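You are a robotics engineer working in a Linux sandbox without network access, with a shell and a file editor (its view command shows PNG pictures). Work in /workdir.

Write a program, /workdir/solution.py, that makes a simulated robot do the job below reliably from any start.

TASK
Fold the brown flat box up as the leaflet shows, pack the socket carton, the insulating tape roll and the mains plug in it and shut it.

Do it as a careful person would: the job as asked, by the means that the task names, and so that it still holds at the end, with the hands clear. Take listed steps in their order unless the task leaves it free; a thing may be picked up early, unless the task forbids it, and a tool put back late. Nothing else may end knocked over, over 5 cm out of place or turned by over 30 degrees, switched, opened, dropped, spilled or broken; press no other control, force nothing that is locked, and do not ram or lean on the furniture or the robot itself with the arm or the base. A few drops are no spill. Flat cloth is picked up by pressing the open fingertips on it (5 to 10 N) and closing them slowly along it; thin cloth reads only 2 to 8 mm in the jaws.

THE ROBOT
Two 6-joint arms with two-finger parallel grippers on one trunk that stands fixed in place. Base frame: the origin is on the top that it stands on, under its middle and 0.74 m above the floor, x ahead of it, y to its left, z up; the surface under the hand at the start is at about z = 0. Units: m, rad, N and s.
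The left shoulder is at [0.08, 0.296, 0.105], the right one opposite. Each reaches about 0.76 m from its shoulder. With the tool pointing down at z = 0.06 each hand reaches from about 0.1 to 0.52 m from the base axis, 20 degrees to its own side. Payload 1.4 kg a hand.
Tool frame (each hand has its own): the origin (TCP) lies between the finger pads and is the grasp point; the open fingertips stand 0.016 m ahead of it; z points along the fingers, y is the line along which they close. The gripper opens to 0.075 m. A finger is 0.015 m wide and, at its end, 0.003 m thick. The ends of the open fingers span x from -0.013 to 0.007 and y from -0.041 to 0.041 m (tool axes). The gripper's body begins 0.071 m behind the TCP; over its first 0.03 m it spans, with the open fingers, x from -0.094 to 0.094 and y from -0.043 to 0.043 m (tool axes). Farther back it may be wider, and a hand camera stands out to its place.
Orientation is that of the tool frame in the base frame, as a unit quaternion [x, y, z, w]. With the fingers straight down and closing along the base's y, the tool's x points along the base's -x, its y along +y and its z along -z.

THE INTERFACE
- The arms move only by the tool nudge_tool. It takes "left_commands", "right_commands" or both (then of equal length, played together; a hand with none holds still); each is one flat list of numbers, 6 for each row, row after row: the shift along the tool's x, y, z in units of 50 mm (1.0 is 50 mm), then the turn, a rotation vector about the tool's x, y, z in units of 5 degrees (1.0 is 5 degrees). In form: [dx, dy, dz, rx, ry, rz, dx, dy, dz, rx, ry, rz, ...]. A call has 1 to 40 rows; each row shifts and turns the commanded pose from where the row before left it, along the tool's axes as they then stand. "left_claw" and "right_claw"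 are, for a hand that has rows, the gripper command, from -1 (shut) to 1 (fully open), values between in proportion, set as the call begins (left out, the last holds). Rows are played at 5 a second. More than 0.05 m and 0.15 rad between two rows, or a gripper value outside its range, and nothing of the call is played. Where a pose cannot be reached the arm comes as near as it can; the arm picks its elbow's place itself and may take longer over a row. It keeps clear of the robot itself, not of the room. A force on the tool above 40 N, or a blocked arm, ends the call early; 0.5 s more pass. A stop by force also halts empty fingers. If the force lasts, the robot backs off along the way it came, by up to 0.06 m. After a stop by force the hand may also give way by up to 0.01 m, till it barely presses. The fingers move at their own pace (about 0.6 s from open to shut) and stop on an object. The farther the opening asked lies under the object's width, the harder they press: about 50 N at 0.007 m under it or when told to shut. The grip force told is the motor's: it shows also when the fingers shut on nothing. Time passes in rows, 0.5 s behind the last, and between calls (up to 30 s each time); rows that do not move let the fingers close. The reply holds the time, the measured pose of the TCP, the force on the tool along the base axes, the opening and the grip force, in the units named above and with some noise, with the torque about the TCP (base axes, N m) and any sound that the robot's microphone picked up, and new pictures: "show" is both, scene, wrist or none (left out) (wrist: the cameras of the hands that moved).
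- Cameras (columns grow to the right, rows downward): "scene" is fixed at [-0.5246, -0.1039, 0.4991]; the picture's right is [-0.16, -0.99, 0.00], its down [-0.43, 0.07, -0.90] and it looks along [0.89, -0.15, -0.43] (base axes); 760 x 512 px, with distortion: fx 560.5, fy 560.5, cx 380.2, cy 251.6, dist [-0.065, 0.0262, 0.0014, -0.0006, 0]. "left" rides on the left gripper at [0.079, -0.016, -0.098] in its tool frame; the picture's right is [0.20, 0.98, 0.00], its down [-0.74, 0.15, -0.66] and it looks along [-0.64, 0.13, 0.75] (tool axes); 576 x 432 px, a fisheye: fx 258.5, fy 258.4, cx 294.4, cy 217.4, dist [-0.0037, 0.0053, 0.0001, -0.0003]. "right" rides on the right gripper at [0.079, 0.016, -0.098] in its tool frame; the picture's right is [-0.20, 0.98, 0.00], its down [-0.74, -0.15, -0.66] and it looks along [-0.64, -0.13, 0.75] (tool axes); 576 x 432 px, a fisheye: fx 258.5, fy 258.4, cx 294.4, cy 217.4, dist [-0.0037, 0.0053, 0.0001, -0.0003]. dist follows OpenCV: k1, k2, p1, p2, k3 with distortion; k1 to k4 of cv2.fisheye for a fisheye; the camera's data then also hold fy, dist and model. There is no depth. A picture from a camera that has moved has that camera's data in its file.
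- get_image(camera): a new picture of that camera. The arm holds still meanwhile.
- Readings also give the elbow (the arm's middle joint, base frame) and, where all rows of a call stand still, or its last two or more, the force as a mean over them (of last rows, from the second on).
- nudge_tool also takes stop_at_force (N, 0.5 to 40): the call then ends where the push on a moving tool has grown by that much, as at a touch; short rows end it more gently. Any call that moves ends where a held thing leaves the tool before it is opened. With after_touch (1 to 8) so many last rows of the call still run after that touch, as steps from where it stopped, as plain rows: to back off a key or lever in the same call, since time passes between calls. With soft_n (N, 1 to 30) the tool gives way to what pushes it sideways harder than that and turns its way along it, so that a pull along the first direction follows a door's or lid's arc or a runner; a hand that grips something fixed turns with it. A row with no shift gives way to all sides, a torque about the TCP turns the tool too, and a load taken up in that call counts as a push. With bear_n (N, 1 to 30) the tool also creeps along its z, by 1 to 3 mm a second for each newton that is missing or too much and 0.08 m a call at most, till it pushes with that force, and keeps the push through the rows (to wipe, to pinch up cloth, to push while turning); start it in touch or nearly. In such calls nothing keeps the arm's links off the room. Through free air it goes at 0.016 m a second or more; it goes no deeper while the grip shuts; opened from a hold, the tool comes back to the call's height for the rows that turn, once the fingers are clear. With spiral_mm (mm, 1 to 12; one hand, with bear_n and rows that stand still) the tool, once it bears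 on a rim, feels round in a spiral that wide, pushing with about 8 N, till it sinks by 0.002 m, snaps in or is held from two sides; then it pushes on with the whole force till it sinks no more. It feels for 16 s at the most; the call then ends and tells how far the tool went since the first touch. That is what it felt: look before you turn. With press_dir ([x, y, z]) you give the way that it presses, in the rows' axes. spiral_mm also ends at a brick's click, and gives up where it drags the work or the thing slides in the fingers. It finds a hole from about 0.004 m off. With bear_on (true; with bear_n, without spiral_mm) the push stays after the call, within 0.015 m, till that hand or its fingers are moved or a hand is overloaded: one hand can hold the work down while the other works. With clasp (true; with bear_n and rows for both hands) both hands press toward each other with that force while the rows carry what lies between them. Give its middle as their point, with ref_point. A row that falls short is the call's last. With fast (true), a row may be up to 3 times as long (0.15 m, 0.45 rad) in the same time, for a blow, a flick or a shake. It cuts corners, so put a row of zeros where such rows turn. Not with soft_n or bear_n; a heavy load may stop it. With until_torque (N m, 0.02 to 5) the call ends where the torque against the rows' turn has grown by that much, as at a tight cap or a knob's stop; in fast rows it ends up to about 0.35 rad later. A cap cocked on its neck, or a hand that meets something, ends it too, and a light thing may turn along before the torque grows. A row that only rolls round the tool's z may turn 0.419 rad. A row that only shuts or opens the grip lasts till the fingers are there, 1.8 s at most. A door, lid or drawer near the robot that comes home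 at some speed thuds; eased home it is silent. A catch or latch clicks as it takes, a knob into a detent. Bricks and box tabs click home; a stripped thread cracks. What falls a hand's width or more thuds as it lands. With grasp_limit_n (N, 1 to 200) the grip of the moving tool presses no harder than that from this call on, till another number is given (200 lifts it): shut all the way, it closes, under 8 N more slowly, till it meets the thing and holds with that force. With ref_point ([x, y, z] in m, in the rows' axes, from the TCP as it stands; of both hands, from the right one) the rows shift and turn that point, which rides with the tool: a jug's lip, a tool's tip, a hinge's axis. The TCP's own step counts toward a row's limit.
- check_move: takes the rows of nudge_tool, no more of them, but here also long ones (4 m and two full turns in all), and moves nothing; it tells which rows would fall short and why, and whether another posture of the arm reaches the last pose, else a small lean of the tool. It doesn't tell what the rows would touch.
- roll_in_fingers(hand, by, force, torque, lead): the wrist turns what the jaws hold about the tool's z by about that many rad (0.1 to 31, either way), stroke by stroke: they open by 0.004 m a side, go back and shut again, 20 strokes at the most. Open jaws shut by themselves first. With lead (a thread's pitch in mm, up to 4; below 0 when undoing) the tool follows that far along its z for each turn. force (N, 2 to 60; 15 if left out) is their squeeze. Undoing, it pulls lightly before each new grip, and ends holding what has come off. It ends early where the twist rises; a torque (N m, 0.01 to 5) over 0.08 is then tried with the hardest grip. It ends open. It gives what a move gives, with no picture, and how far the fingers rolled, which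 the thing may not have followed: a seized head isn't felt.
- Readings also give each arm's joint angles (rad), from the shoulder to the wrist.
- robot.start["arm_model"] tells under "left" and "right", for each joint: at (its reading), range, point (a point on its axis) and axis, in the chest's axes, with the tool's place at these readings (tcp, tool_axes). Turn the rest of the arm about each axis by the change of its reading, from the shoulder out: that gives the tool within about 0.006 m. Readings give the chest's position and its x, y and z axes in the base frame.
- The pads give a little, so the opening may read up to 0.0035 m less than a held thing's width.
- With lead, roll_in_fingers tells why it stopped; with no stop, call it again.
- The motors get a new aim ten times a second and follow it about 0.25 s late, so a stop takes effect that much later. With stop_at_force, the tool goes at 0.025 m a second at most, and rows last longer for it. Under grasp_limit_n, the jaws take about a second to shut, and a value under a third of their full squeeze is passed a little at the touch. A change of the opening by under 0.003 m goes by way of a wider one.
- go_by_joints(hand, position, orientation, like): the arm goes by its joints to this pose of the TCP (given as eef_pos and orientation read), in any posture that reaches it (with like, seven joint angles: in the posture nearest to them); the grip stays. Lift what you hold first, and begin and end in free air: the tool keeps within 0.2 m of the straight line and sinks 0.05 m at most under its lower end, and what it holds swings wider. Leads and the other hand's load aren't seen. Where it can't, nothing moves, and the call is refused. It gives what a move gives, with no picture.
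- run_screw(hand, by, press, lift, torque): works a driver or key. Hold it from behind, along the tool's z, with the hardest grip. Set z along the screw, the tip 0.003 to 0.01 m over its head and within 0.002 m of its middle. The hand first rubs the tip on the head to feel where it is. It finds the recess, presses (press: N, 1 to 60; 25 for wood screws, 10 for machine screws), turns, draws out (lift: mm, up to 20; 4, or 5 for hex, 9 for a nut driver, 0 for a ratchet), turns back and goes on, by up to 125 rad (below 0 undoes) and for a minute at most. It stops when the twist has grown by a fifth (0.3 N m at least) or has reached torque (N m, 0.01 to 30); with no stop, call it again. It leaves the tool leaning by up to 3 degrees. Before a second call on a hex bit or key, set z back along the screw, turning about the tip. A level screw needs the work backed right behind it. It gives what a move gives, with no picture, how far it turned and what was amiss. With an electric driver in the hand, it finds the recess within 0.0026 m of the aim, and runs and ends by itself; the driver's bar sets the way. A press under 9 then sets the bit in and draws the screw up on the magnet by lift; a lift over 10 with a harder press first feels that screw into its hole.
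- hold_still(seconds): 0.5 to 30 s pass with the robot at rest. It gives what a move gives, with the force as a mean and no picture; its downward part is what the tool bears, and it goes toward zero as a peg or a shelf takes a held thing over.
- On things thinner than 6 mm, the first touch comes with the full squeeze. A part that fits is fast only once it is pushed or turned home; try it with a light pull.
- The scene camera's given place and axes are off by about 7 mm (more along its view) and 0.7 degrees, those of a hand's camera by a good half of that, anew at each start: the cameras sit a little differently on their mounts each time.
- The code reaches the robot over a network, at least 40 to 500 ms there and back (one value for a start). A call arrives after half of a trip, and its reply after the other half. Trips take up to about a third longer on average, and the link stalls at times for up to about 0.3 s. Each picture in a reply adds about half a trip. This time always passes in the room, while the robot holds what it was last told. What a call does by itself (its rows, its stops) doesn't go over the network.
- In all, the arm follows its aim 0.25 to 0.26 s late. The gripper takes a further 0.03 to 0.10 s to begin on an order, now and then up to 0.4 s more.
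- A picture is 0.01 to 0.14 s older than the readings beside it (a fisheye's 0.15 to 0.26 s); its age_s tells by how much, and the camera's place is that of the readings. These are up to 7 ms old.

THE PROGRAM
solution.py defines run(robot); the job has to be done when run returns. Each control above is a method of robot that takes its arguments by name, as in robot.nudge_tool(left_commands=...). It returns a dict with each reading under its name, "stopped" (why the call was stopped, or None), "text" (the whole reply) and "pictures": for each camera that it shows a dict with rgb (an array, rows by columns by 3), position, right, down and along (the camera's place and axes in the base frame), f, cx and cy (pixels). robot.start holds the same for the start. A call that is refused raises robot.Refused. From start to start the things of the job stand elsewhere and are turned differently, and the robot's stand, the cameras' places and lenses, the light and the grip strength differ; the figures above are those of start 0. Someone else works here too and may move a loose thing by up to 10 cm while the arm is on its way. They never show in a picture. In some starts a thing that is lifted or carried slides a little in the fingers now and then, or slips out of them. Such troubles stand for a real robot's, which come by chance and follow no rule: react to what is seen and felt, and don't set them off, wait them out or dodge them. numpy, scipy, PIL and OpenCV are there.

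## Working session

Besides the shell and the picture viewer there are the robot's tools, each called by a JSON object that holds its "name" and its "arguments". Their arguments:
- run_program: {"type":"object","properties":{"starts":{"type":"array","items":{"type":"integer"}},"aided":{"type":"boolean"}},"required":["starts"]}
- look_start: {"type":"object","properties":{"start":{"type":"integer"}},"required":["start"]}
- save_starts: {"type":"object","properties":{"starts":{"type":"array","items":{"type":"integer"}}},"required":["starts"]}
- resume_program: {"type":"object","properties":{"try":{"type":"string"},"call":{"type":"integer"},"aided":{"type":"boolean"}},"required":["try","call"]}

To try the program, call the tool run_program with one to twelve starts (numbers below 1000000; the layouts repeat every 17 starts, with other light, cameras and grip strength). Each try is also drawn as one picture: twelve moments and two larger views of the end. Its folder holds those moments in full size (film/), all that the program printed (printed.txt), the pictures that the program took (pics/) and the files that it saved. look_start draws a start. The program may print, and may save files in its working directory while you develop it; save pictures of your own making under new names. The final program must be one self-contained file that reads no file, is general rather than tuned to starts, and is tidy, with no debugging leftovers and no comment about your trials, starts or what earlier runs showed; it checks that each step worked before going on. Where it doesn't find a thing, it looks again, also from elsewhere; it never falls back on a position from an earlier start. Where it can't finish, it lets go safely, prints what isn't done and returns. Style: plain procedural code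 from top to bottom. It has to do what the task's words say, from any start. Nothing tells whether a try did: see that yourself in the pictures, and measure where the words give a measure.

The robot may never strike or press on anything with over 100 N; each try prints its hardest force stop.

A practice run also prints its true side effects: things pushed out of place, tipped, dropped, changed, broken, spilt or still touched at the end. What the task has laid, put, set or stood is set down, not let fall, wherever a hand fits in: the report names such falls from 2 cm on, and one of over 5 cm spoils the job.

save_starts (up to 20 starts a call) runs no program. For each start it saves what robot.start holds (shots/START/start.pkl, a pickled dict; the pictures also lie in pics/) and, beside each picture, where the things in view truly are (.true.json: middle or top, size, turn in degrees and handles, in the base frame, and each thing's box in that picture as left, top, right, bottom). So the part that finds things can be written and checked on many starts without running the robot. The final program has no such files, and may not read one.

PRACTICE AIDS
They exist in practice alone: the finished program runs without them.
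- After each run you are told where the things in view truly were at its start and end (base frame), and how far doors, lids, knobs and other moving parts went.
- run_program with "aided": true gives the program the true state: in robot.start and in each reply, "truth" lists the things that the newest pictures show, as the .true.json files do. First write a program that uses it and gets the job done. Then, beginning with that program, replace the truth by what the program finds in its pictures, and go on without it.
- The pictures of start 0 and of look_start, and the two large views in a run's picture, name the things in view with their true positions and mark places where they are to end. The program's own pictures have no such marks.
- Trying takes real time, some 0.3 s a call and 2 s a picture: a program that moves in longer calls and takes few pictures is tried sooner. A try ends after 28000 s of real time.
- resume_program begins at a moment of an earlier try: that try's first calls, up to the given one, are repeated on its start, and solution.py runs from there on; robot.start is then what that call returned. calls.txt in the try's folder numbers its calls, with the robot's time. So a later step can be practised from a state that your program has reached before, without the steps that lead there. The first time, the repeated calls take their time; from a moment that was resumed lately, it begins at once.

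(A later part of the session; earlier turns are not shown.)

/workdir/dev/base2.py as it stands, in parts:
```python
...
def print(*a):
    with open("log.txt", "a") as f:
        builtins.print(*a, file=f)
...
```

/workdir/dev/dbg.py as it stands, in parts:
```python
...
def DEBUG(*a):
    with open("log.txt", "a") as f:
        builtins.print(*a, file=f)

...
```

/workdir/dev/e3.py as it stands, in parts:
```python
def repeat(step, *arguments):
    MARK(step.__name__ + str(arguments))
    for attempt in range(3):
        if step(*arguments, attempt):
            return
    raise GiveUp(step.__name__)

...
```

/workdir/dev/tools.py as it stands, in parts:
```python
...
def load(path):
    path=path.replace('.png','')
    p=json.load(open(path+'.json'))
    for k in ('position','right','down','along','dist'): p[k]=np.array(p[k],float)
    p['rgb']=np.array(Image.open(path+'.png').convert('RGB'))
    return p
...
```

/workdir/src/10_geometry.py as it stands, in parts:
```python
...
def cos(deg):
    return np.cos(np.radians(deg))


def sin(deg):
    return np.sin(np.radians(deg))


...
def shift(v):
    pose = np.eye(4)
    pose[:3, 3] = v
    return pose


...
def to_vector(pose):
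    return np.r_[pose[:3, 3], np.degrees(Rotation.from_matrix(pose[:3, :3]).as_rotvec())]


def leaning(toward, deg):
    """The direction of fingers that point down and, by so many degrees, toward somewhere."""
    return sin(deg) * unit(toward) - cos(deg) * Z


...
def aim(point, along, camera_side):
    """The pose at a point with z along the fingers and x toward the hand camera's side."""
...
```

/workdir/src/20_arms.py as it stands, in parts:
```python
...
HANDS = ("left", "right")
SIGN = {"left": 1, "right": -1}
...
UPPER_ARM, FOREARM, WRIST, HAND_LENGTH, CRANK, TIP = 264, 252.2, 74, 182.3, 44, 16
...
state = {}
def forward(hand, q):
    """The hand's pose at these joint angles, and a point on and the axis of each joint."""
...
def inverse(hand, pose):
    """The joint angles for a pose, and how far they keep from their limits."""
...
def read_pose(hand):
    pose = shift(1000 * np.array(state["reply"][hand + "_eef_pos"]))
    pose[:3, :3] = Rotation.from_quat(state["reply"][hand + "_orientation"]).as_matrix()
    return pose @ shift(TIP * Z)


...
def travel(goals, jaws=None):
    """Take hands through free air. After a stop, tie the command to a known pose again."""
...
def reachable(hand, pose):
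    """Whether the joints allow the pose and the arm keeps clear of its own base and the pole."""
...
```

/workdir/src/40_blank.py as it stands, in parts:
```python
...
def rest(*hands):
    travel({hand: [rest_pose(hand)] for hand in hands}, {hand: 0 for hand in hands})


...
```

```bash
cd /workdir && cat dev/steps.py dev/clear.py dev/lib.py dev/ed.py dev/pv.py dev/t10.py
```

```text
def side(hand, s, lean, hold, pushes):
    holder = OTHER[hand]
    name = END[s] + "side"
    hold_down(holder, [-15 * s, 0, 4], leaning(s * X, 25), Y, 22); ang("hold", holder)
    along = leaning(-s * X, lean)
    def tip(r, lift, a, push=0, up=0, level=False):
        P = panel_poses({name: a})[name]
        return at_box(hand, apply(P, [s * (91.5 + r), 0, lift]), leaning(-s * X, np.interp(a, [60, 140], [lean, 45])), Y, 34, force=(np.eye(3) if level else P[:3, :3]) @ [-s * push, 0, up])
    z = 2.9 * sin(lean)
    for push in pushes:
        travel({hand: [tip(55, 40, 0)]}, {hand: 34})
        move({hand: [tip(55, 6, 0), tip(52, z, 0, 0, -2.5)]}, 40)
        move({hand: [tip(45.5, z, 0, 2, -2), tip(45.5, z, 0, push, -2)]}, 40); ang("push %d" % push, hand)
        move({hand: [tip(45.5, 2, a, push * k, 2, True) for a, k in ((10, 1), (25, 0.9))]}, 60); ang("lift", hand)
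        if now(name) > 15: break
    move({hand: [tip(45.5, 2, 45, 6, 0, True), tip(45.5, 2, 60, 3, 0, True)]}, 60); ang("60", hand)
    move({hand: [tip(45.5, 2, 45), tip(58, 2, 30), tip(52, 6, 0)]}, 60); ang("off", hand); snap()
    move({hand: [tip(36, 5, 0), tip(35, -1, 30), tip(35, -1, 60, 0, 3), tip(35, -1, 90, 0, 3), tip(35, -2, 115, 0, 4), tip(35, -2, 142, 0, 7)]}, 60); ang("top", hand)
    wait(hold)
    move({hand: [tip(35, -2, a) for a in np.linspace(140, 55, 6)]}, 60); ang("rel", hand)
    rise(hand, holder)
    travel({h: [rest_pose(h)] for h in HANDS}); snap(); ang("done")

def ear(hand, s, e, top):
    name = END[s] + ("front ear" if e < 0 else "back ear")
    def tip(lift, a, rise=0, push=0):
        P = panel_poses({name: a, END[s] + "side": 90})[name]
        along = unit([-s * np.interp(a, [20, 90, 150], [0.9, 0.3, 0]), -e * 0.22 * sin(a), -1])
        return at_box(hand, apply(P, [s * 100, e * (58.3 + 42), lift]) + rise * Z, along, s * X, force=P[:3, 2] * push)
    a0 = now(name)
    travel({hand: [tip(-20, a0, 50)]}, {hand: 0})
    move({hand: [tip(-20, a0)] + [tip(-6, a, 0, 2) for a in (25, 50)]}, 70); ang("50", hand)
    move({hand: [tip(-5, a, 0, 3) for a in (75, 100)]}, 70); ang("100", hand)
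    move({hand: [tip(-7, a, 0, 3) for a in (120, 145, top)]}, 70); ang("top", hand)
    move({hand: [tip(-8, a) for a in (145, 120, 95, 75)] + [tip(-8, 75, 50)]}); ang("rel", hand)

def slide(hand, s, place):
    grip = lambda z: at_box(hand, [s * 94, 25, z], leaning(-s * X, 3), Y)
    travel({hand: [grip(65)]}, {hand: 40})
    move({hand: [grip(20)]})
    set_jaws(hand, 0); ang("grip", hand)
    old = np.r_[state["frame"][:2, 3], heading(state["frame"][:3, 0])]
    path = []
    for t in np.linspace(0, 1, 7)[1:]:
        state["frame"] = on_table(*(old + t * (place - old)))
        path.append(grip(21))
    move({hand: path}, 60); ang("slid", hand)
    set_jaws(hand, 40)
    rise(hand)
    travel({h: [rest_pose(h)] for h in HANDS}); snap(); ang("done"); tframe()

def ftip(r, lift, angles, lean, force=(0, 0, 0), push=0, opening=34, finger=-Y):
    P = panel_poses(dict(zip(("front wall", "wall top", "inner wall"), angles)))["inner wall"]
    return at_box("right", apply(P, [0, -113.5 - r, lift]), leaning(Y, lean), -X, opening, finger, force + push * P[:3, 2])

def front():
    hand, holder = "right", "left"
    hold_down(holder, [-12, -82, 4], leaning(-Y, 42), -X, 22); ang("hold", holder)
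    tip, O = ftip, (0, 0, 0)
    travel({hand: [tip(52, 40, O, 68)]}, {hand: 34})
    move({hand: [tip(52, 6, O, 68), tip(49, 2.7, O, 68, -2.5 * Z), tip(42.5, 2.7, O, 68, (0, 2, -2)), tip(42.5, 2.7, O, 68, (0, 14, -2))]}, 40); ang("push", hand)
    move({hand: [tip(42.5, 2, (0, 5, 5), 68, (0, 15, 2)), tip(42.5, 2, (0, 16, 12), 70, (0, 15, 2.5)), tip(42.5, 2, (0, 40, 15), 74, (0, 12, 0))]}, 60); ang("lift", hand)
    move({hand: [tip(42.5, 2, (0, 20, 5), 68), tip(55, 2, (0, 12, 0), 68), tip(52, 5, O, 68)]}, 60); ang("off", hand)
    rise(holder, height=20)
    move({holder: [at_box(holder, [-12, 32, z], leaning(-Y, 42), -X, force=-f * Z) for z, f in ((20, 0), (6, 0), (4, 22))]}); ang("hold", holder)
    mark("front0")
    move({hand: [tip(14, 3, O, 68, 2 * Y)] + [tip(14, -1, (a, 15, 8), 68, push=f) for a, f in ((8, 5), (25, 6))]}, 60); ang("25", hand)
    move({hand: [tip(14, -1, (a, 20, 12), 65, push=f) for a, f in ((45, 4), (68, 4))]}, 60); ang("68", hand)
    move({hand: [tip(14, -3, (a, 15, 8), 65) for a in (45, 20)] + [at_box(hand, [0, -165, 45], leaning(Y, 50), -X, 34, Y)]}, 80); ang("rel", hand)
    mark("front1")

def front2():
    hand, holder, tip = "right", "left", ftip
    move({hand: [at_box(hand, [0, -150, 45], leaning(Y, 32), -X, 48, Y)]}, 70, {hand: 48})
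    for a, l, f in (((30, 18, 9), 32, (0, 1, 0)), ((50, 24, 12), 28, (0, 3, 0)), ((66, 34, 20), 24, (0, 3.5, -3)), ((70, 55, 25), 22, (0, 2.5, -6)), ((74, 72, 26), 18, (0, 2, -6)), ((86, 78, 28), 12, (0, 1, -6)), ((90, 88, 40), 8, (0, -2, -6))):
        move({hand: [tip(27, -2, a, l, f, 0, 48, Y)]}, 60); ang(str(a), hand)
    mark("front2")
    for opening, z, f in ((42, 27, 7), (35, 22, 6), (26, 18, 4), (18, 14, 3), (0, 14, 3), (0, 14, 3)):
        move({hand: [at_box(hand, [0, -63, z], -Z, -X, max(opening, 10), -Y, -f * Z)] * 4}, 40, {hand: opening}); ang("roll", hand)
    snap("left")
    set_jaws(hand, 40); ang("open", hand)
    rise(hand, holder)
    travel({h: [rest_pose(h)] for h in HANDS}); snap(); ang("done"); tframe()

def place_of(frame):
    return np.r_[frame[:2, 3], heading(frame[:3, 0])]

def back():
    hand, holder = "left", "right"
    def grip(z, tilt=0, f=0):
        T = turn(X, tilt, (0, -63, 0))
        return at_box(holder, apply(T, [-20, -58, z]), -T[:3, 2], -X, force=-f * Z)
    travel({holder: [grip(65)]}, {holder: 40})
    move({holder: [grip(14)]}); set_jaws(holder, 0); ang("grip", holder)
    state["frame"] = on_table(278, -110, 0)
    move({holder: [grip(15), grip(14, 8)]}, 60); ang("tilt", holder)
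    def tip(r, lift, a, push=0):
        P = panel_poses({"back wall": a})["back wall"]
        return at_box(hand, apply(P, [-10, 61.5 + r, lift]), leaning(-Y, 55), -X, force=push * P[:3, 2])
    travel({hand: [tip(225, 50, 0)]}, {hand: 0})
    move({hand: [tip(220, 5, 0), tip(182, 5, 0)]}); ang("under", hand)
    move({holder: [grip(14, 0, 8)], hand: [tip(180, 0, 8)]}, 40); ang("down", hand)
    for a in (20, 40, 60, 80, 97):
        move({hand: [tip(178, -2, a, 1)]}); ang(str(a), hand)
    move({hand: [tip(178, -4, a) for a in (80, 60, 35)] + [tip(225, 0, 30)]}); ang("rel", hand)
    move({holder: [grip(14)]}); set_jaws(holder, 40); rise(holder); snap(); ang("done"); tframe()
    mark("back")

def fgrip(z, tilt=0, f=0):
    T = turn(X, tilt, (0, -63, 0))
    return at_box("right", apply(T, [-20, -58, z]), T[:3, :3] @ leaning(X, 30), -X, force=-f * Z)


def shove(place):
    state["frame"] = on_table(*place)
    move({"right": [fgrip(15), fgrip(14, 0, 8)]}, 60); ang("shoved", "right"); tframe()

def lidparts():
    hand, holder = "left", "right"
    travel({holder: [fgrip(65)], hand: [rest_pose(hand)]}, {holder: 40, hand: 36})
    move({holder: [fgrip(14)]}); set_jaws(holder, 0); ang("grip", holder)
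    for name, place, point, along, cam, path, holds, out in (
            ("right wing", (320, -70, 28), [113, 183, 1.5], [-sin(25), -cos(25), 0], -X, ((45, 50), (45, 100), (45, 158)), 1, ((38, 110), (35, 85))),
            ("left wing", (325, -85, -5), [-113, 183, 1.5], [sin(25), -cos(25), 0], X, ((45, 50), (45, 100), (45, 158)), 1, ((38, 110), (35, 85))),
            ("flap", (325, -70, -5), [30, 238, 1.5], [sin(40), -cos(40), 0], -X, ((28, 45), (12, 90), (2, 142)), 1, ((8, 110), (14, 80)))):
        shove(place)
        def tip(bw, a, back=0):
            P = panel_poses({"back wall": bw, name: a})[name]
            return at_box(hand, apply(P, point - back * np.array(along)), P[:3, :3] @ along, P[:3, :3] @ cam)
        b0 = 34
        travel({hand: [shift(40 * Z) @ tip(b0, 0, 60), tip(b0, 0, 50)]}, {hand: 36})
        snap("left")
        move({hand: [tip(b0, 0)]}); set_jaws(hand, 0); ang("pinch", hand, holder)
        move({hand: [tip(*p) for p in path]}, 60); ang("top", hand)
        for _ in range(holds): wait(30)
        ang("held")
        move({hand: [tip(*p) for p in out]}, 60); set_jaws(hand, 24); ang("open", hand)
        move({hand: [tip(*out[-1], 55)]}); ang("rel", hand)
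    travel({hand: [at_box(hand, [0, 300, 140], leaning(X - Y, 40), -X)]})
    snap(); ang("done"); tframe()
    mark("parts")




def lidtip(bw, lid, lean, lift=0, r=100, push=0, opening=0, x=25):
    P = panel_poses({"back wall": bw, "lid": lid})["lid"]
    return at_box("left", apply(P, [x, 106.5 + r, lift]), leaning(-Y, lean), -X, opening, -Y, force=push * P[:3, 2])

def steer(goals, offsets, times, tag, gain=0.8):
    for _ in range(times):
        move({h: [shift(offsets[h]) @ goals[h]] for h in goals}, 50)
        for h in goals:
            offsets[h] = offsets[h] + gain * (goals[h][:3, 3] - true_pose(h)[:3, 3])
        ang(tag + " %.0f %.0f" % tuple(norm(offsets[h]) for h in HANDS), *goals)


def flapflat(top):
    hand = "left"
    def tip(a, lean, lift=-2, push=0, bw=0):
        P = panel_poses({"back wall": bw, "flap": a})["flap"]
        return at_box(hand, apply(P, [0, 220 + 27, lift]), leaning(-Y, lean), -X, force=push * P[:3, 2])
    travel({hand: [shift(40 * Z) @ tip(60, 50, -25, 0, 12), tip(60, 50, -20, 0, 12)]}, {hand: 0})
    for a, lean, push, bw in ((80, 50, 2, 10), (105, 45, 4, 7), (130, 35, 8, 2), (150, 25, 10, 0), (top, 15, 14, 0)):
        move({hand: [tip(a, lean, -2, push, bw)]}, 60); ang(str(a), hand)
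    wait(25)
    move({hand: [tip(150, 25), tip(120, 35, -4, 0, 5), tip(90, 45, -12, 0, 10)]}, 60); snap("scene"); ang("rel", hand)
    mark("flapflat")


def shut1():
    hand, holder = "left", "right"
    travel({hand: [lidtip(0, 0, 55, 70, 165)]}, {hand: 0})
    shove((310, -90, 25))
    move({holder: [fgrip(14)]}); set_jaws(holder, 30); rise(holder)
    hold = lambda z, f=0, g=0: at_box(holder, [-35, -54, z], leaning(Y, 28), Y, force=(0, g, -f))
    travel({holder: [hold(75)], hand: [lidtip(0, 0, 55, 50, 150)]}, {holder: 0}); snap("right")
    move({holder: [hold(52), hold(50, 5), hold(50, 20)]}, 60); ang("hold", holder); snap("right")
    move({hand: [lidtip(0, 0, 55, 8, 140), lidtip(0, 0, 55, 8, 100)]}); ang("under", hand)
    for bw, lid, lean, r, push, g, o in ((30, 0, 55, 98, 1, 1, 0), (60, 3, 55, 85, 1, 3, 0), (70, 3, 55, 75, 1, 3, 75), (88, 10, 55, 62, 4, 6, 75), (90, 25, 52, 60, 5, 5, 75), (90, 40, 50, 60, 5, 3, 75), (90, 56, 47, 59, 5, 1, 75)):
        move({hand: [lidtip(bw, lid, lean, -1, r, push, o)], holder: [hold(50, 20, g)]}, 60, {hand: o}); ang(str((bw, lid)), hand, holder)
    move({holder: [hold(52), shift(state["frame"][:3, :3] @ [0, -60, 10]) @ hold(52)]}, 60); ang("alone", hand)
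    travel({holder: [at_box(holder, [-10, -105, 55], leaning(Y, 0), -X)]}); snap(); ang("ready", hand); tframe()
    mark("shut1")

def corner(lid, push=0, block=0):
    lean = np.interp(lid, [50, 56, 68, 90], [53, 47, 36.5, 17])
    return at_box("left", [25, 66, 26], leaning(-Y, lean), -X, 75, Y, push * leaning(-Y, 90 - lid) - block * Y)

def tuck(lid, flap, lift=-2, push=0, r=25):
    P = panel_poses({"back wall": 89, "lid": lid, "flap": flap})["flap"]
    return at_box("right", apply(P, [15, 220 + r, lift]), leaning(Y, 55) + 0.45 * X, -X, force=push * P[:3, 2])

def shut2():
    hand, holder = "left", "right"
    move({hand: [corner(66, 6)], holder: [tuck(65, 90, -50)]}, 60); ang("66", hand)
    a = now("lid")
    for lid, fl, f in ((a, 72, 0), (a, 88, 3), (a + 1, 104, 6), (72, 106, 6), (78, 104, 6)):
        move({hand: [corner(lid + 66 - a, 6, f * 0.7)], holder: [tuck(lid, fl, -2, f)]}, 40); ang(str((lid, fl)), hand, holder)
    snap(); mark("shut2")
    move({holder: [tuck(77, 100), tuck(77, 90, -40)], hand: [corner(80, 7)]}); ang("off", hand)
    move({hand: [corner(92, 12)]}, 40); ang("down", hand)
    wait(25)
    move({hand: [corner(90), shift(state["frame"][:3, :3] @ [0, 30, 70]) @ corner(90)]}, 40); ang("rel", hand)
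    wait(20); snap(); ang("seen")


exec(open('/workdir/dev/lib.py').read())
s=open('/workdir/dev/dbg.py').read()
exec(s[s.index('from scipy.spatial import ConvexHull'):s.rindex('def CHECK')])
import functools
@functools.lru_cache(None)
def eqs(hand,o): return [ConvexHull(p).equations for p in pieces(hand,o)]
@functools.lru_cache(None)
def cl(hand,o): return cloud(pieces(hand,o))
def dist(hand,pose,o,P):
    Q=apply(inv(pose),P)
    return min((Q@e[:,:3].T+e[:,3]).max(1).min() for e in eqs(hand,o))
PTS={}
for n,(_,_,_,c) in PANELS.items():
    c=np.array(c,np.float32);g=np.mgrid[c[:,0].min():c[:,0].max():6,c[:,1].min():c[:,1].max():6].reshape(2,-1).T
    g=g[[cv2.pointPolygonTest(c,(float(x),float(y)),False)>=0 for x,y in g]]
    g=np.r_[g,edge_points(c,3)[0],c];PTS[n]=np.c_[g,np.full(len(g),1.5)]
def boxpts(frame,angles,skip=()):
    P=panel_poses(angles);return np.concatenate([apply(frame@P[n],PTS[n]) for n in PANELS if n not in skip])
TRAY={n:90 for n in PANELS if n not in("floor","back wall","lid","flap","left wing","right wing")}
def margin(hand,pose):
    q,m=inverse(hand,pose)
    c=apply(pose,[[0,0,0],[95,0,-120],[-90,0,-80],[-CRANK,0,-HAND_LENGTH]])[:,:2]
    pts=forward(hand,q)[1][:,:2]
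    seg=np.concatenate([a+(b-a)*np.linspace(0,1,12)[:,None] for a,b in zip(pts,pts[1:])])
    return m,min(norm(c-SHOULDER[hand][:2],axis=1).min(),norm(c,axis=1).min(),norm(seg,axis=1).min()+15)
def armpts(hand,pose,o=0):
    q=inverse(hand,pose)[0];pts=forward(hand,q)[1]
    seg=np.concatenate([a+(b-a)*np.linspace(0,1,10)[:,None] for a,b in zip(pts[2:4],pts[3:5])])
    return apply(pose,cl(hand,o)[::3]),seg
def armgap(L,R,oL=0,oR=0):
    from scipy.spatial.distance import cdist
    a,sa=armpts("left",L,oL);b,sb=armpts("right",R,oR)
    return min(dist("left",L,oL,b),dist("right",R,oR,a),cdist(a,sb).min()-35,cdist(b,sa).min()-35,cdist(sa,sb).min()-70)
def CHECK(*a): pass
import glob,pickle,sys,json,time,os
from PIL import Image
for f in sorted(glob.glob('/workdir/src/[1-8]*.py')): exec(compile(open(f).read(),f,'exec'))
np.set_printoptions(precision=2,suppress=True,linewidth=200)
def DEBUG(*a): print(*a)
state.update({"errors":unpack_errors(np.zeros(42)),"command":{h:np.eye(4) for h in HANDS}})
def rundir(run): return glob.glob('/workdir/runs/%s*'%run)[0] if not os.path.isdir('/workdir/runs/%s'%run) else '/workdir/runs/%s'%run
def views_of(run,calls=None):
    run=rundir(run);out=[]
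    with open(run+'/views.pkl','rb') as f:
        while True:
            try: out.append(pickle.load(f))
            except EOFError: break
    files=sorted(glob.glob(run+'/pics/*.png'),key=lambda p:int(os.path.basename(p).split('_')[0]))
    for v in out[::-1]:
        v['file']=files.pop() if v['call'] else '%s/pics/000_%s.png'%(run,v['name'])
        assert v['name'] in os.path.basename(v['file'])
    out=[v for v in out if calls is None or v['call'] in calls]
    for v in out:
        v['raw']=np.array(Image.open(v['file']).convert('RGB'))
        v['rgb']=cv2.GaussianBlur(v['raw'].astype(np.float32),(0,0),0.7); v.update(card_maps(v['rgb']))
    return out
def load_state(run,name):
    st,tr,n=pickle.load(open(rundir(run)+'/'+name+'.pkl','rb'));state.update(st);return tr
def tplace(tr):
    b=tr['brown flat box'];return np.array([1000*b['centre'][0],1000*b['centre'][1],b['yaw']])
def save(im,n='a'): Image.fromarray(np.asarray(im).astype(np.uint8)).save(f'/workdir/v/{n}.png')
def sheet(ims,cols=3,w=None,n='a'):
    w=w or 1500//cols;h=max(int(i.shape[0]*w/i.shape[1]) for i in ims)
    out=np.zeros((h*-(-len(ims)//cols),w*cols,3),np.uint8)
    for k,i in enumerate(ims):
        i=cv2.resize(np.ascontiguousarray(i).astype(np.uint8),(w,int(i.shape[0]*w/i.shape[1])),interpolation=cv2.INTER_AREA if w<i.shape[1] else cv2.INTER_CUBIC)
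        out[k//cols*h:k//cols*h+i.shape[0],k%cols*w:k%cols*w+w]=i
    save(out,n)

TN={n:"brown flat box "+{"left wing":"left lid wing","right wing":"right lid wing","flap":"lid flap"}.get(n,n) for n in PANELS if n!="floor"}
AB={"left side": "Ls", "right side": "Rs", "left front ear": "Lf", "right front ear": "Rf", "left back ear": "Lb", "right back ear": "Rb","front wall": "fw", "wall top": "wt", "inner wall": "iw", "back wall": "bw", "lid": "lid", "left wing": "Lw", "right wing": "Rw", "flap": "fl","x":"x","y":"y","yaw":"yaw"}
def tbox(tr,G=np.eye(4)):
    F=G@on_table(*tplace(tr))
    return dict(zip(PLACE,(*F[:2,3],heading(F[:3,0]))),**{n:tr[t]['now'] if t in tr else 0 for n,t in TN.items()})
def draw(v,box,col=(255,255,0),im=None):
    im=v['raw'].copy() if im is None else im
    poses=on_table(box['x'],box['y'],box['yaw'])@np.array(list(panel_poses(box).values())[1:])
    for P,r in zip(poses,RINGS): cv2.polylines(im,[np.round(8*project(v,apply(P,r[1]))).astype(np.int32)],True,col,1,cv2.LINE_AA,3)
    return im
def rep(f,a,b,n=1):
    f='/workdir/'+f;s=open(f).read()
    assert s.count(a)>=1,('missing',a[:60])
    assert n==0 or s.count(a)==n,('count',s.count(a),a[:60])
    open(f,'w').write(s.replace(a,b))
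def fn(f,name,new):
    import re
    f='/workdir/'+f;s=open(f).read()
    a=s.index('def '+name+'(');m=re.search(r'\n\n+(?=\S|\Z)',s[a:])
    b=a+m.end() if m else len(s)
    open(f,'w').write(s[:a]+(new.strip('\n')+'\n\n\n' if new.strip() else '')+s[b:])
exec(open('/workdir/dev/lib.py').read())
run=rundir(sys.argv[1]); n=int(sys.argv[2]) if len(sys.argv)>2 else 3
fs=sorted(glob.glob(run+'/pics/*.png'),key=lambda p:int(os.path.basename(p).split('_')[0]))
if len(sys.argv)>3: fs=[f for f in fs if any(k in os.path.basename(f) for k in sys.argv[3].split(','))]
fs=fs[-n:]; print([os.path.basename(f) for f in fs])
sheet([np.array(Image.open(f).convert('RGB')) for f in fs],min(n,3 if n<10 else 4),w=500 if n<10 else 400)
exec(open('/workdir/dev/lib.py').read())
run=sys.argv[1];c=int(sys.argv[2]);BA={v:k for k,v in AB.items()}
folds={BA[a.split('=')[0]]:float(a.split('=')[1]) for a in sys.argv[3:]}
V={v['name']:v for v in views_of(run,range(c-2,c+1))};v=list(V.values())[-1]
take_view=V.get;FIT=lambda f:0
state['box']=v['box'];T=tbox(v['truth'],v['gauge']) if v['truth'] else v['box'];t=time.time();see_box(folds,list(V))
print('%.1fs'%(time.time()-t),' '.join('%s %.0f(%.0f)'%(AB[k],state['box'][k],T[k]) for k in [*PLACE,*folds]))
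sheet([draw(v,state['box']) for v in V.values()],3,520)
```

```bash
cd /workdir && ls runs | tail -20 && ./lg 051 && ls runs/051_start0 runs/051_start0/film
```

```text
036_start2
037_start2
038_start2
039_start2
040_start2
041_start2
042_start2
043_start2
044_start2
045_start2
046_start2
047_start2
048_start0
048_start1
048_start3
049_start0
049_start8
050_start0
050_start8
051_start0
== 051_start0
MARK fold_ears(1,) 158 t 308.0
164 ear l[77 -21 5.3] F[-1 -2 -0] o0.2 | Ls=82 Rs=74 Rf=168  
   ? left [81. 99. 10.] unreachable 1.34 -0.46 2.65 0.50 1.57 -1.02
   ? left [64. 91. 10.] unreachable 1.39 -0.31 2.56 0.49 1.67 -0.98
168 ear l[79 14 8.0] F[0 0 0] o0.2 | Rs=78 Rf=100 Rb=172  
   ? left [54. 78. 10.] unreachable 1.37 -0.18 2.45 0.52 1.71 -0.88
   ! 171 [('right hand out of reach, approached as far as the arm can', 'row 15 (row 15: the arm would meet the other arm; short by 0.004 m and 0.035 rad)')]
   refused it found no way there; nothing moved
175 fit [252.7   8.6  92.4] err [0.9 1.3 0.1] Rf=109(100) Rb=101(103) Rs=80(78)
MARK fold_ears(-1,) 175 t 357.5
   ! 181 [('right hand out of reach, approached as far as the arm can', 'row 16 (row 16: the arm would meet the other arm; short by 0.014 m and 0.105 rad)')]
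182 ear r[-47 -55 9.4] F[-2 -0 -0] o0.0 | Ls=90 Rs=92 Lf=93 Rb=126 off [-2.  5. -0.] 
   ! 183 [('right hand out of reach, approached as far as the arm can', 'row 1 (row 1: the arm would meet the other arm; short by 0.009 m and 0.087 rad)')]
   ! 184 [('right hand out of reach, approached as far as the arm can', 'row 1 (row 1: the arm would meet the other arm; short by 0.011 m and 0.052 rad)')]
   ? right [-64.  91.  10.] unreachable 1.34 -0.29 2.54 0.47 1.62 -1.10
187 ear r[-79 19 9.1] F[-1 1 0] o0.0 | Ls=76 Rs=90 Lf=62 Lb=172 Rb=102 off [5. 5. 2.] 
   ~ 189 brown flat box [0.263, 0.02, 0.002] -> [0.239, 0.012, 0.002] 
   ! 190 [('stopped', 'stopped in row 15 (left hand): the arm was blocked (arm near the other arm); the commanded pose is now the measured one'), ('stopped in row 15 (left hand)', 'the arm was blocked (arm near the other arm); the commanded pose is now the measured one
   refused it found no way there; nothing moved
195 fit [234.1   5.   93.3] err [ 0.4 -0.6 -1. ] Lf=60(62) Lb=103(102) Ls=80(76)
   ! 201 [('right hand out of reach, approached as far as the arm can', 'row 21 (row 21: the arm would meet the other arm; short by 0.008 m and 0.035 rad)')]
202 ear r[-69 -25 6.1] F[2 -2 -0] o0.0 | Ls=73 Rs=82 Lf=152 Rf=95 Lb=102  
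   ! 205 [('stopped', 'stopped in row 11 (left hand): the arm was blocked (arm near the other arm); the commanded pose is now the measured one'), ('stopped in row 11 (left hand)', 'the arm was blocked (arm near the other arm); the commanded pose is now the measured one
   refused it found no way there; nothing moved
210 fit [233.4   5.   93.6] err [-0.3  0.4 -0.7] Lf=93(90) Lb=99(102) Ls=73(72)
MARK turn_box((280, -38, 0),) 210 t 445.0
   ~ 215 brown flat box [0.239, 0.011, 0.002] -> [0.288, -0.031, 0.002] 
216 slid l[94 25 23.1] F[-2 3 -1] o2.2 | Rs=87 Lf=90 off [ 3. -1.  1.] 
   ! 218 [('left hand out of reach, approached as far as the arm can', 'row 2 (row 2: joint 4 at its end (1 is at the shoulder); short by 0.008 m and 0.0 rad)')]
   ~ 219 brown flat box [0.289, -0.032, 0.002] -> [0.287, -0.039, 0.061] 15
   ! 219 [('right hand out of reach, approached as far as the arm can', 'row 12 (row 12: the arm would meet the other arm; short by 0.006 m and 0.017 rad)')]
   refused it found no way there; nothing moved
224 fit [322.3 -36.2 -85.8] err [  38.2    2.8 -175.1] 
   ~ 225 brown flat box [0.29, -0.032, 0.07] -> [0.276, -0.026, 0.002] 
   ! 225 [('left hand out of reach, approached as far as the arm can', 'row 5 (row 5: the arm would meet the other arm; short by 0.004 m and 0.07 rad)')]
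   refused it found no way there; nothing moved
   ! 228 [('left hand out of reach, approached as far as the arm can', 'row 10 (row 10: the arm would meet the other arm; short by 0.006 m and 0.07 rad)')]
229 slid l[1 -13 71.8] F[0 -0 0] o0.2 | Rs=78 off [-52.   3. 174.] 
   ! 231 [('left hand out of reach, approached as far as the arm can', 'row 2 (row 2: joint 4 at its end (1 is at the shoulder); short by 0.01 m and 0.0 rad)')]
   refused it found no way there; nothing moved
236 fit [320.3 -37.1 -88.5] err [  50.1   -4.2 -176.8] 
   ! 237 [('left hand out of reach, approached as far as the arm can', 'row 1 (row 1: the arm would meet the other arm; short by 0.003 m and 0.122 rad)')]
   refused it found no way there; nothing moved
   ! 239 [('left hand out of reach, approached as far as the arm can', 'row 1 (row 1: the arm would meet the other arm; short by 0.004 m and 0.052 rad)')]
240 slid l[-85 -21 121.6] F[-1 -2 -1] o0.1 |  off [-50.   4. 177.] 
   ! 243 [('right hand out of reach, approached as far as the arm can', 'row 1 (row 1: the arm would meet the other arm; short by 0.028 m and 0.105 rad)')]
   refused it found no way there; nothing moved
248 fit [313.4 -37.1 -88.5] err [  43.2   -4.2 -176.8] 
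Traceback (most recent call last):
  File "solution.py", line 1276, in run
    main()
    ~~~~^^
  File "solution.py", line 1301, in main
    repeat(*steps[i])
    ~~~~~~^^^^^^^^^^^
  File "solution.py", line 1286, in repeat
    raise GiveUp(step.__name__)
<run_path>.GiveUp: turn_box

runs/051_start0:
calls.txt
film
film.png
log.txt
m158.pkl
m175.pkl
m210.pkl
pics
printed.txt
solution.py
views.pkl

runs/051_start0/film:
00_0s.png
01_27s.png
02_51s.png
03_82s.png
04_112s.png
05_145s.png
06_183s.png
07_247s.png
08_316s.png
09_382s.png
10_445s.png
11_491s.png
```

View /workdir/start0/pics/000_scene.png

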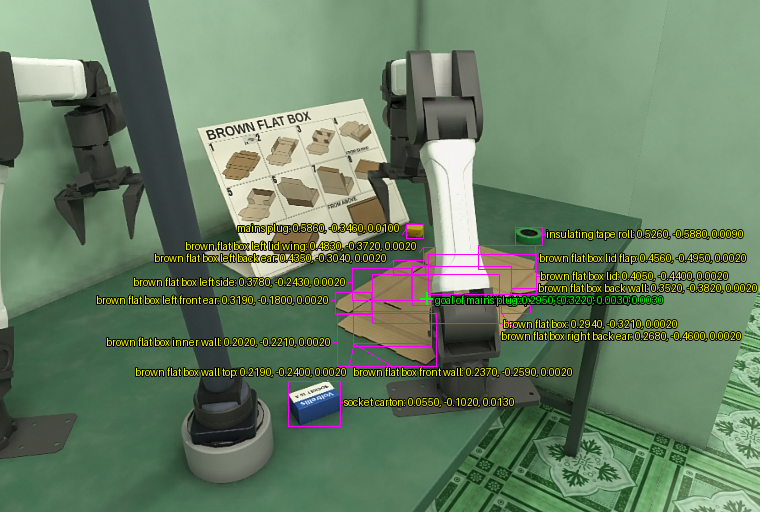

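View /workdir/runs/051_start0/film.png

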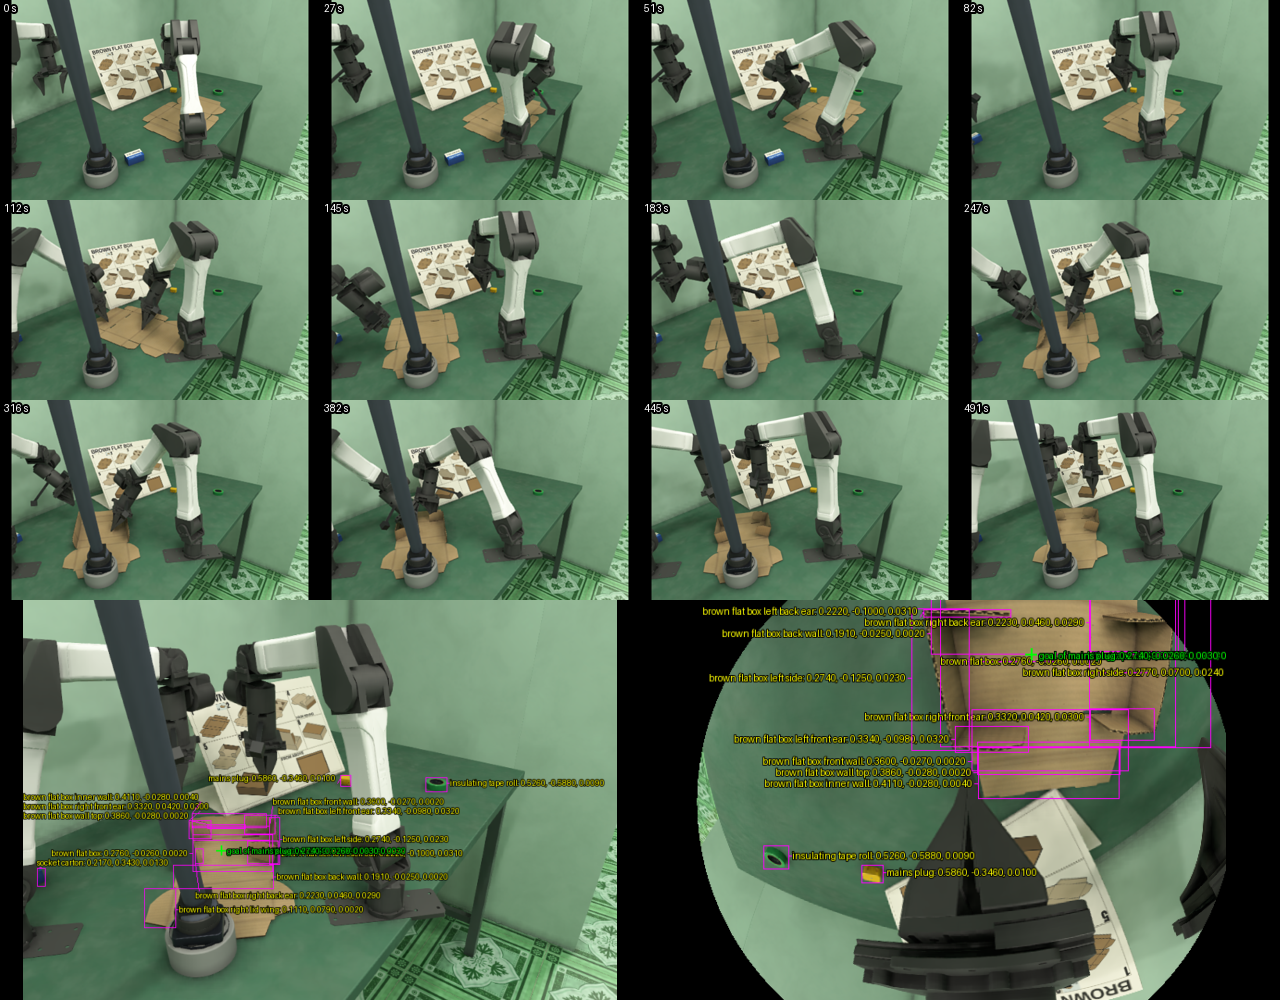

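```bash
cd /workdir && cat > dev/e4.py <<'EOF'

def main():
    rng = np.random.default_rng(1)
    rest(*HANDS)
    out = []
    while len(out) < 260:
        P = {}
        for hand in HANDS:
            s = SIGN[hand]
            for _ in range(1000):
                lean = rng.choice([0, 10, 25, 35, 45, 60]); a = rng.normal(0, 45); side = rng.normal(180, 70)
                p = aim([rng.uniform(200, 330), 0, rng.uniform(30, 110)], leaning([sin(a), -s * cos(a), 0], lean), [cos(side), sin(side), 0])
                path = [shift(s * y * Y) @ p for y in np.linspace(160, 4, 40)]
                if all(reachable(hand, q) for q in path[::13]): break
            P[hand] = path
        order = {}
        for hand, path in P.items():
            c = state["command"][hand]; rows = []
            for p in path:
                rows += (to_vector(shift(TIP * Z) @ inv(c) @ p @ shift(-TIP * Z)) / [50, 50, 50, 5, 5, 5]).tolist(); c = p
            order[hand + "_commands"] = rows
        try:
            r = state["robot"].r.check_move(**order)
            out.append((P, r["text"]))
            if len(out) < 3: DEBUG(r["text"][:600])
        except Exception as e:
            DEBUG(str(e)[:200]); out.append((P, "refused"))
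    pickle.dump(out, open("cm.pkl", "wb"))
EOF
./mk dev/e4.py
```

```text
(no output)
```

{"name": "run_program", "arguments": {"starts": [2], "aided": true}}

```text
start 2: the program ran to its end; ended at 19 s after 263 calls; force stops 0; side effects: none; picture: runs/052_start2/film.png
truly, at the start (base frame, m): brown flat box middle [0.275, -0.038, 0.002], turned 93.0 degrees; socket carton middle [0.197, -0.431, 0.013], turned -90.0 degrees; brown flat box inside top [0.273, -0.038, 0.003], turned 93.0 degrees; insulating tape roll middle [0.09, 0.14, 0.009], turned -172.0 degrees; mains plug middle [0.232, 0.222, 0.01], turned 81.0 degrees; brown flat box left front ear middle [0.367, -0.147, 0.002], turned to -0.0 degrees (shut 90.0, open 0.0); brown flat box left side middle [0.28, -0.152, 0.002], turned to 0.0 degrees (shut 90.0, open 0.0); brown flat box right front ear middle [0.356, 0.081, 0.002], turned to -0.0 degrees (shut 90.0, open 0.0); brown flat box left back ear middle [0.197, -0.155, 0.002], turned to 0.0 degrees (shut 90.0, open 0.0); brown flat box right side middle [0.269, 0.076, 0.002], turned to 0.0 degrees (shut 90.0, open 0.0); brown flat box wall top middle [0.385, -0.032, 0.002], turned to -0.0 degrees (shut 90.0, open 0.0); brown flat box inner wall middle [0.41, -0.031, 0.002], turned to -0.0 degrees (shut 90.0, open 0.0); brown flat box front wall middle [0.359, -0.033, 0.002], turned to -0.0 degrees (shut 90.0, open 0.0); brown flat box right back ear middle [0.186, 0.072, 0.002], turned to 0.0 degrees (shut 90.0, open 0.0); brown flat box left lid wing middle [0.114, -0.149, 0.002], turned to 0.0 degrees (shut 90.0, open 0.0); brown flat box back wall middle [0.191, -0.042, 0.002], turned to -0.0 degrees (shut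 90.0, open 0.0)
truly, at the end (base frame, m): brown flat box middle [0.275, -0.038, 0.002], turned 93.0 degrees; socket carton middle [0.197, -0.431, 0.013], turned -90.0 degrees; brown flat box inside top [0.273, -0.038, 0.003], turned 93.0 degrees; insulating tape roll middle [0.09, 0.14, 0.009], turned -172.0 degrees; mains plug middle [0.232, 0.222, 0.01], turned 81.0 degrees; brown flat box left side middle [0.28, -0.152, 0.002], turned to 0.0 degrees (shut 90.0, open 0.0); brown flat box left front ear middle [0.367, -0.147, 0.002], turned to -0.0 degrees (shut 90.0, open 0.0); brown flat box left back ear middle [0.197, -0.155, 0.002], turned to 0.0 degrees (shut 90.0, open 0.0); brown flat box right side middle [0.269, 0.076, 0.002], turned to 0.0 degrees (shut 90.0, open 0.0); brown flat box right front ear middle [0.356, 0.081, 0.002], turned to -0.0 degrees (shut 90.0, open 0.0); brown flat box left lid wing middle [0.114, -0.149, 0.002], turned to 0.0 degrees (shut 90.0, open 0.0); brown flat box right back ear middle [0.186, 0.072, 0.002], turned to 0.0 degrees (shut 90.0, open 0.0); brown flat box front wall middle [0.359, -0.033, 0.002], turned to -0.0 degrees (shut 90.0, open 0.0); brown flat box back wall middle [0.191, -0.042, 0.002], turned to -0.0 degrees (shut 90.0, open 0.0); brown flat box wall top middle [0.385, -0.032, 0.002], turned to -0.0 degrees (shut 90.0, open 0.0); brown flat box inner wall middle [0.41, -0.031, 0.002], turned to -0.0 degrees (shut 90.0, open 0.0)
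truly, parts that move: brown flat box left front ear turns from 90 (shut) to 0 (open) degrees: -0 at the start, -0 to -0 on the way, -0 at the end; brown flat box left side turns from 90 (shut) to 0 (open) degrees: 0 at the start, 0 to 0 on the way, 0 at the end; brown flat box right front ear turns from 90 (shut) to 0 (open) degrees: -0 at the start, -0 to -0 on the way, -0 at the end; brown flat box left back ear turns from 90 (shut) to 0 (open) degrees: 0 at the start, 0 to 0 on the way, 0 at the end; brown flat box right side turns from 90 (shut) to 0 (open) degrees: 0 at the start, 0 to 0 on the way, 0 at the end; brown flat box wall top turns from 90 (shut) to 0 (open) degrees: -0 at the start, -0 to -0 on the way, -0 at the end; brown flat box inner wall turns from 90 (shut) to 0 (open) degrees: -0 at the start, -0 to -0 on the way, -0 at the end; brown flat box front wall turns from 90 (shut) to 0 (open) degrees: -0 at the start, -0 to -0 on the way, -0 at the end
```

```bash
cd /workdir && ./lg 052 | cut -c1-900 && python3 -c "
import pickle,re,collections
o=pickle.load(open('runs/052_start2/cm.pkl','rb'))
c=collections.Counter()
for P,t in o:
    for m in set(re.findall(r'row[s]? [\d\-, to]+: ([^;]*);',t)): c[m]+=1
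print(c); print(o[5][1][:1500])
"
```

```text
== 052_start2
every row is in reach
every row is in reach
Counter({'the arm would meet the other arm': 30})
every row is in reach
```

```bash
cd /workdir && python3 -c "
import pickle,re,collections
o=pickle.load(open('runs/052_start2/cm.pkl','rb'))
c=collections.Counter(re.sub(r'[\d\.]+','N',t)[:130] for P,t in o)
for k,v in c.most_common(8): print(v,k)
print([t for P,t in o if 'other' in t][0][:900])
"
```

```text
230 every row is in reach
23 left hand would fall short: row N (row N: the arm would meet the other arm; short by N m and N rad; another posture of the arm rea
7 right hand would fall short: row N (row N: the arm would meet the other arm; short by N m and N rad; another posture of the arm re
left hand would fall short: row 40 (row 40: the arm would meet the other arm; short by 0.003 m and 0.0 rad; another posture of the arm reaches the last pose)
```

```bash
cd /workdir && cat > dev/e4.py <<'EOF'

def main():
    rng = np.random.default_rng(1)
    travel({"right": [aim([250, -380, 120], leaning(X, 10), -X)]}, {"right": 0})
    rest("left")
    out = []
    def rand(hand, x, z):
        s = SIGN[hand]
        lean = rng.choice([0, 0, 10, 25, 35, 45, 60]); a = rng.normal(0, 45); side = rng.normal(180, 70)
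        return aim([x, 0, z], leaning([sin(a), -s * cos(a), 0], lean), [cos(side), sin(side), 0])
    for i in range(30):
        while True:
            L = rand("left", rng.uniform(220, 300), 75)
            if reachable("left", L) and inverse("left", L)[1] > 0.1: break
        travel({"left": [L] * 3})
        for j in range(16):
            for _ in range(1000):
                p = rand("right", L[0, 3] + rng.uniform(-70, 70), rng.uniform(45, 115))
                path = [shift(-y * Y) @ p for y in np.linspace(260, -13, 40)]
                if all(reachable("right", q) for q in path[::13]): break
            c = state["command"]["right"]; rows = []
            for p in path:
                rows += (to_vector(shift(TIP * Z) @ inv(c) @ p @ shift(-TIP * Z)) / [50, 50, 50, 5, 5, 5]).tolist(); c = p
            try:
                r = state["robot"].r.check_move(right_commands=rows)
                out.append((read_pose("left"), path, r["text"]))
            except Exception as e:
                DEBUG(str(e)[:200])
    pickle.dump(out, open("cm.pkl", "wb"))
EOF
./mk dev/e4.py
```

```text
(no output)
```

{"name": "run_program", "arguments": {"starts": [2], "aided": true}}

```text
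start 2: the program ran to its end; ended at 120 s after 514 calls; force stops 0; side effects: none; picture: runs/053_start2/film.png
truly, at the start (base frame, m): brown flat box middle [0.275, -0.038, 0.002], turned 93.0 degrees; socket carton middle [0.197, -0.431, 0.013], turned -90.0 degrees; brown flat box inside top [0.273, -0.038, 0.003], turned 93.0 degrees; insulating tape roll middle [0.09, 0.14, 0.009], turned -172.0 degrees; mains plug middle [0.232, 0.222, 0.01], turned 81.0 degrees; brown flat box left front ear middle [0.367, -0.147, 0.002], turned to -0.0 degrees (shut 90.0, open 0.0); brown flat box left side middle [0.28, -0.152, 0.002], turned to 0.0 degrees (shut 90.0, open 0.0); brown flat box right front ear middle [0.356, 0.081, 0.002], turned to -0.0 degrees (shut 90.0, open 0.0); brown flat box left back ear middle [0.197, -0.155, 0.002], turned to 0.0 degrees (shut 90.0, open 0.0); brown flat box right side middle [0.269, 0.076, 0.002], turned to 0.0 degrees (shut 90.0, open 0.0); brown flat box wall top middle [0.385, -0.032, 0.002], turned to -0.0 degrees (shut 90.0, open 0.0); brown flat box inner wall middle [0.41, -0.031, 0.002], turned to -0.0 degrees (shut 90.0, open 0.0); brown flat box front wall middle [0.359, -0.033, 0.002], turned to -0.0 degrees (shut 90.0, open 0.0); brown flat box right back ear middle [0.186, 0.072, 0.002], turned to 0.0 degrees (shut 90.0, open 0.0); brown flat box left lid wing middle [0.114, -0.149, 0.002], turned to 0.0 degrees (shut 90.0, open 0.0); brown flat box back wall middle [0.191, -0.042, 0.002], turned to -0.0 degrees (shut 90.0, open 0.0)
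truly, at the end (base frame, m): brown flat box middle [0.275, -0.038, 0.002], turned 93.0 degrees; socket carton middle [0.197, -0.431, 0.013], turned -90.0 degrees; brown flat box inside top [0.273, -0.038, 0.003], turned 93.0 degrees; insulating tape roll middle [0.09, 0.14, 0.009], turned -172.0 degrees; mains plug middle [0.232, 0.222, 0.01], turned 81.0 degrees; brown flat box right side middle [0.269, 0.076, 0.002], turned to 0.0 degrees (shut 90.0, open 0.0); brown flat box front wall middle [0.359, -0.033, 0.002], turned to -0.0 degrees (shut 90.0, open 0.0); brown flat box right front ear middle [0.356, 0.081, 0.002], turned to -0.0 degrees (shut 90.0, open 0.0); brown flat box wall top middle [0.385, -0.032, 0.002], turned to -0.0 degrees (shut 90.0, open 0.0); brown flat box right back ear middle [0.186, 0.072, 0.002], turned to 0.0 degrees (shut 90.0, open 0.0); brown flat box back wall middle [0.191, -0.042, 0.002], turned to -0.0 degrees (shut 90.0, open 0.0); brown flat box inner wall middle [0.41, -0.031, 0.002], turned to -0.0 degrees (shut 90.0, open 0.0); brown flat box left side middle [0.28, -0.152, 0.002], turned to 0.0 degrees (shut 90.0, open 0.0); brown flat box left front ear middle [0.367, -0.147, 0.002], turned to -0.0 degrees (shut 90.0, open 0.0); brown flat box right lid wing middle [0.104, 0.058, 0.002], turned to 0.0 degrees (shut 90.0, open 0.0); brown flat box lid middle [0.112, -0.046, 0.002], turned to -0.0 degrees (shut 90.0, open 0.0)
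truly, parts that move: brown flat box left front ear turns from 90 (shut) to 0 (open) degrees: -0 at the start, -0 to -0 on the way, -0 at the end; brown flat box left side turns from 90 (shut) to 0 (open) degrees: 0 at the start, 0 to 0 on the way, 0 at the end; brown flat box right front ear turns from 90 (shut) to 0 (open) degrees: -0 at the start, -0 to -0 on the way, -0 at the end; brown flat box left back ear turns from 90 (shut) to 0 (open) degrees: 0 at the start, 0 to 0 on the way, 0 at the end; brown flat box right side turns from 90 (shut) to 0 (open) degrees: 0 at the start, 0 to 0 on the way, 0 at the end; brown flat box wall top turns from 90 (shut) to 0 (open) degrees: -0 at the start, -0 to -0 on the way, -0 at the end; brown flat box inner wall turns from 90 (shut) to 0 (open) degrees: -0 at the start, -0 to -0 on the way, -0 at the end; brown flat box front wall turns from 90 (shut) to 0 (open) degrees: -0 at the start, -0 to -0 on the way, -0 at the end
```

```bash
cd /workdir && cat > dev/t11.py <<'EOF'
exec(open('/workdir/dev/lib.py').read())
import re
o=pickle.load(open('runs/053_start2/cm.pkl','rb'))
D=[]
for L,path,t in o:
    m=re.search(r'\(row (\d+): ([^;]*);',t)
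    if m and 'other arm' in m.group(2) and int(m.group(1))>1:
        k=int(m.group(1))-1; D.append((L,shift(-5*Y)@path[k]))
print(len(o),len(D))
def pts(hand,P):
    J=forward(hand,inverse(hand,P)[0])[1]; return J[2],J[3],J[4]
PL=np.array([d[0] for d in D]);PR=np.array([d[1] for d in D])
JL=np.array([pts('left',d[0]) for d in D]);JR=np.array([pts('right',d[1]) for d in D])
T=np.linspace(0,1,9)[None,:,None]
def spheres(P,J,v,s):
    f=lambda p:(P[:,:3,:3]@np.array(p)+P[:,:3,3])
    segs=[(J[:,0],J[:,1],v[0]),(J[:,1],J[:,2],v[1]),(J[:,2],f([v[2],0,v[3]]),v[4]),(f([v[5],0,v[6]]),f([v[7],0,v[8]]),v[9]),(f([v[10],-s*v[11],v[12]]),f([v[13],0,v[14]]),v[15])]
    return np.concatenate([a[:,None]+(b-a)[:,None]*T for a,b,r in segs],1),np.repeat([r for a,b,r in segs],9)
def gap(v,arg=False):
    a,ra=spheres(PL,JL,v,1);b,rb=spheres(PR,JR,v,-1)
    g=(norm(a[:,:,None]-b[:,None],axis=3)-ra[:,None]-rb[None]).reshape(len(D),-1)
    if arg: k=g.argmin(1); return [tuple(sorted((i//45//9,i%45//9))) for i in k]
    return g.min(1)
rng=np.random.default_rng(0);res=[]
v0=np.array([50,50,-44,-100,60,-30,-70,0,-10,25,79,16,-114,0,-114,30.])
for i in range(8):
    s=v0+rng.normal(0,14,16)*(i>0)
    r=least_squares(lambda v:np.r_[gap(v),(v-v0)/40],s,loss='soft_l1',f_scale=3,max_nfev=30);res.append((r.cost,r.x));print(round(r.cost),r.x.round())
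v=min(res,key=lambda r:r[0])[1];g=gap(v);print(np.percentile(g,[1,5,25,50,75,95,99]))
import collections;print(collections.Counter((int(a),int(b)) for a,b in gap(v,True)))
EOF
python3 dev/t11.py
```

```text
480 331
6285 [  25.   70.  -36. -393.   70.  -30.  -70.  -15.  -14.  -20.  212.   77.  -57. -242.  -16.   10.]
7635 [  68.   42.  -36. -264.   72.  -39.  -75.  114.  -36.    9.  165.   77. -132.   14.  -73.  -40.]
7166 [  42.   70.  -50. -177.   68.  -81.  -40.  105.  -51.    8.  175.   69. -137. -119. -123.  -51.]
7610 [   0.   70.  -75. -160.   45.   86. -107.  122.   47.    6.  206. -139. -108.    2.  -69.    6.]
6355 [  68.   49.  -41. -218.   70. -143.  -21.  193.   -1.   11.  129.   14. -116.  -17. -135.  -17.]
6215 [  71.   11. -149. -102.    9.  -55.  -99.  -10.  -38.   20.  148.   70.  -74.  -38. -146.    7.]
6065 [  69.   61.  -25. -428.   70. -145.  -11.   66.   39.    9.  283.   97. -145.  -91. -214.  -48.]
6458 [  41.   70.  -57. -127.   31. -135.    6.   44.   42.    8.  110.   12.  -86.  -23.  -68.    4.]
[-18.25 -12.28  -5.23  -0.42   6.62  24.88  33.12]
Counter({(2, 2): 129, (3, 3): 104, (0, 2): 48, (2, 4): 22, (0, 4): 12, (2, 3): 9, (0, 0): 5, (1, 4): 2})
```

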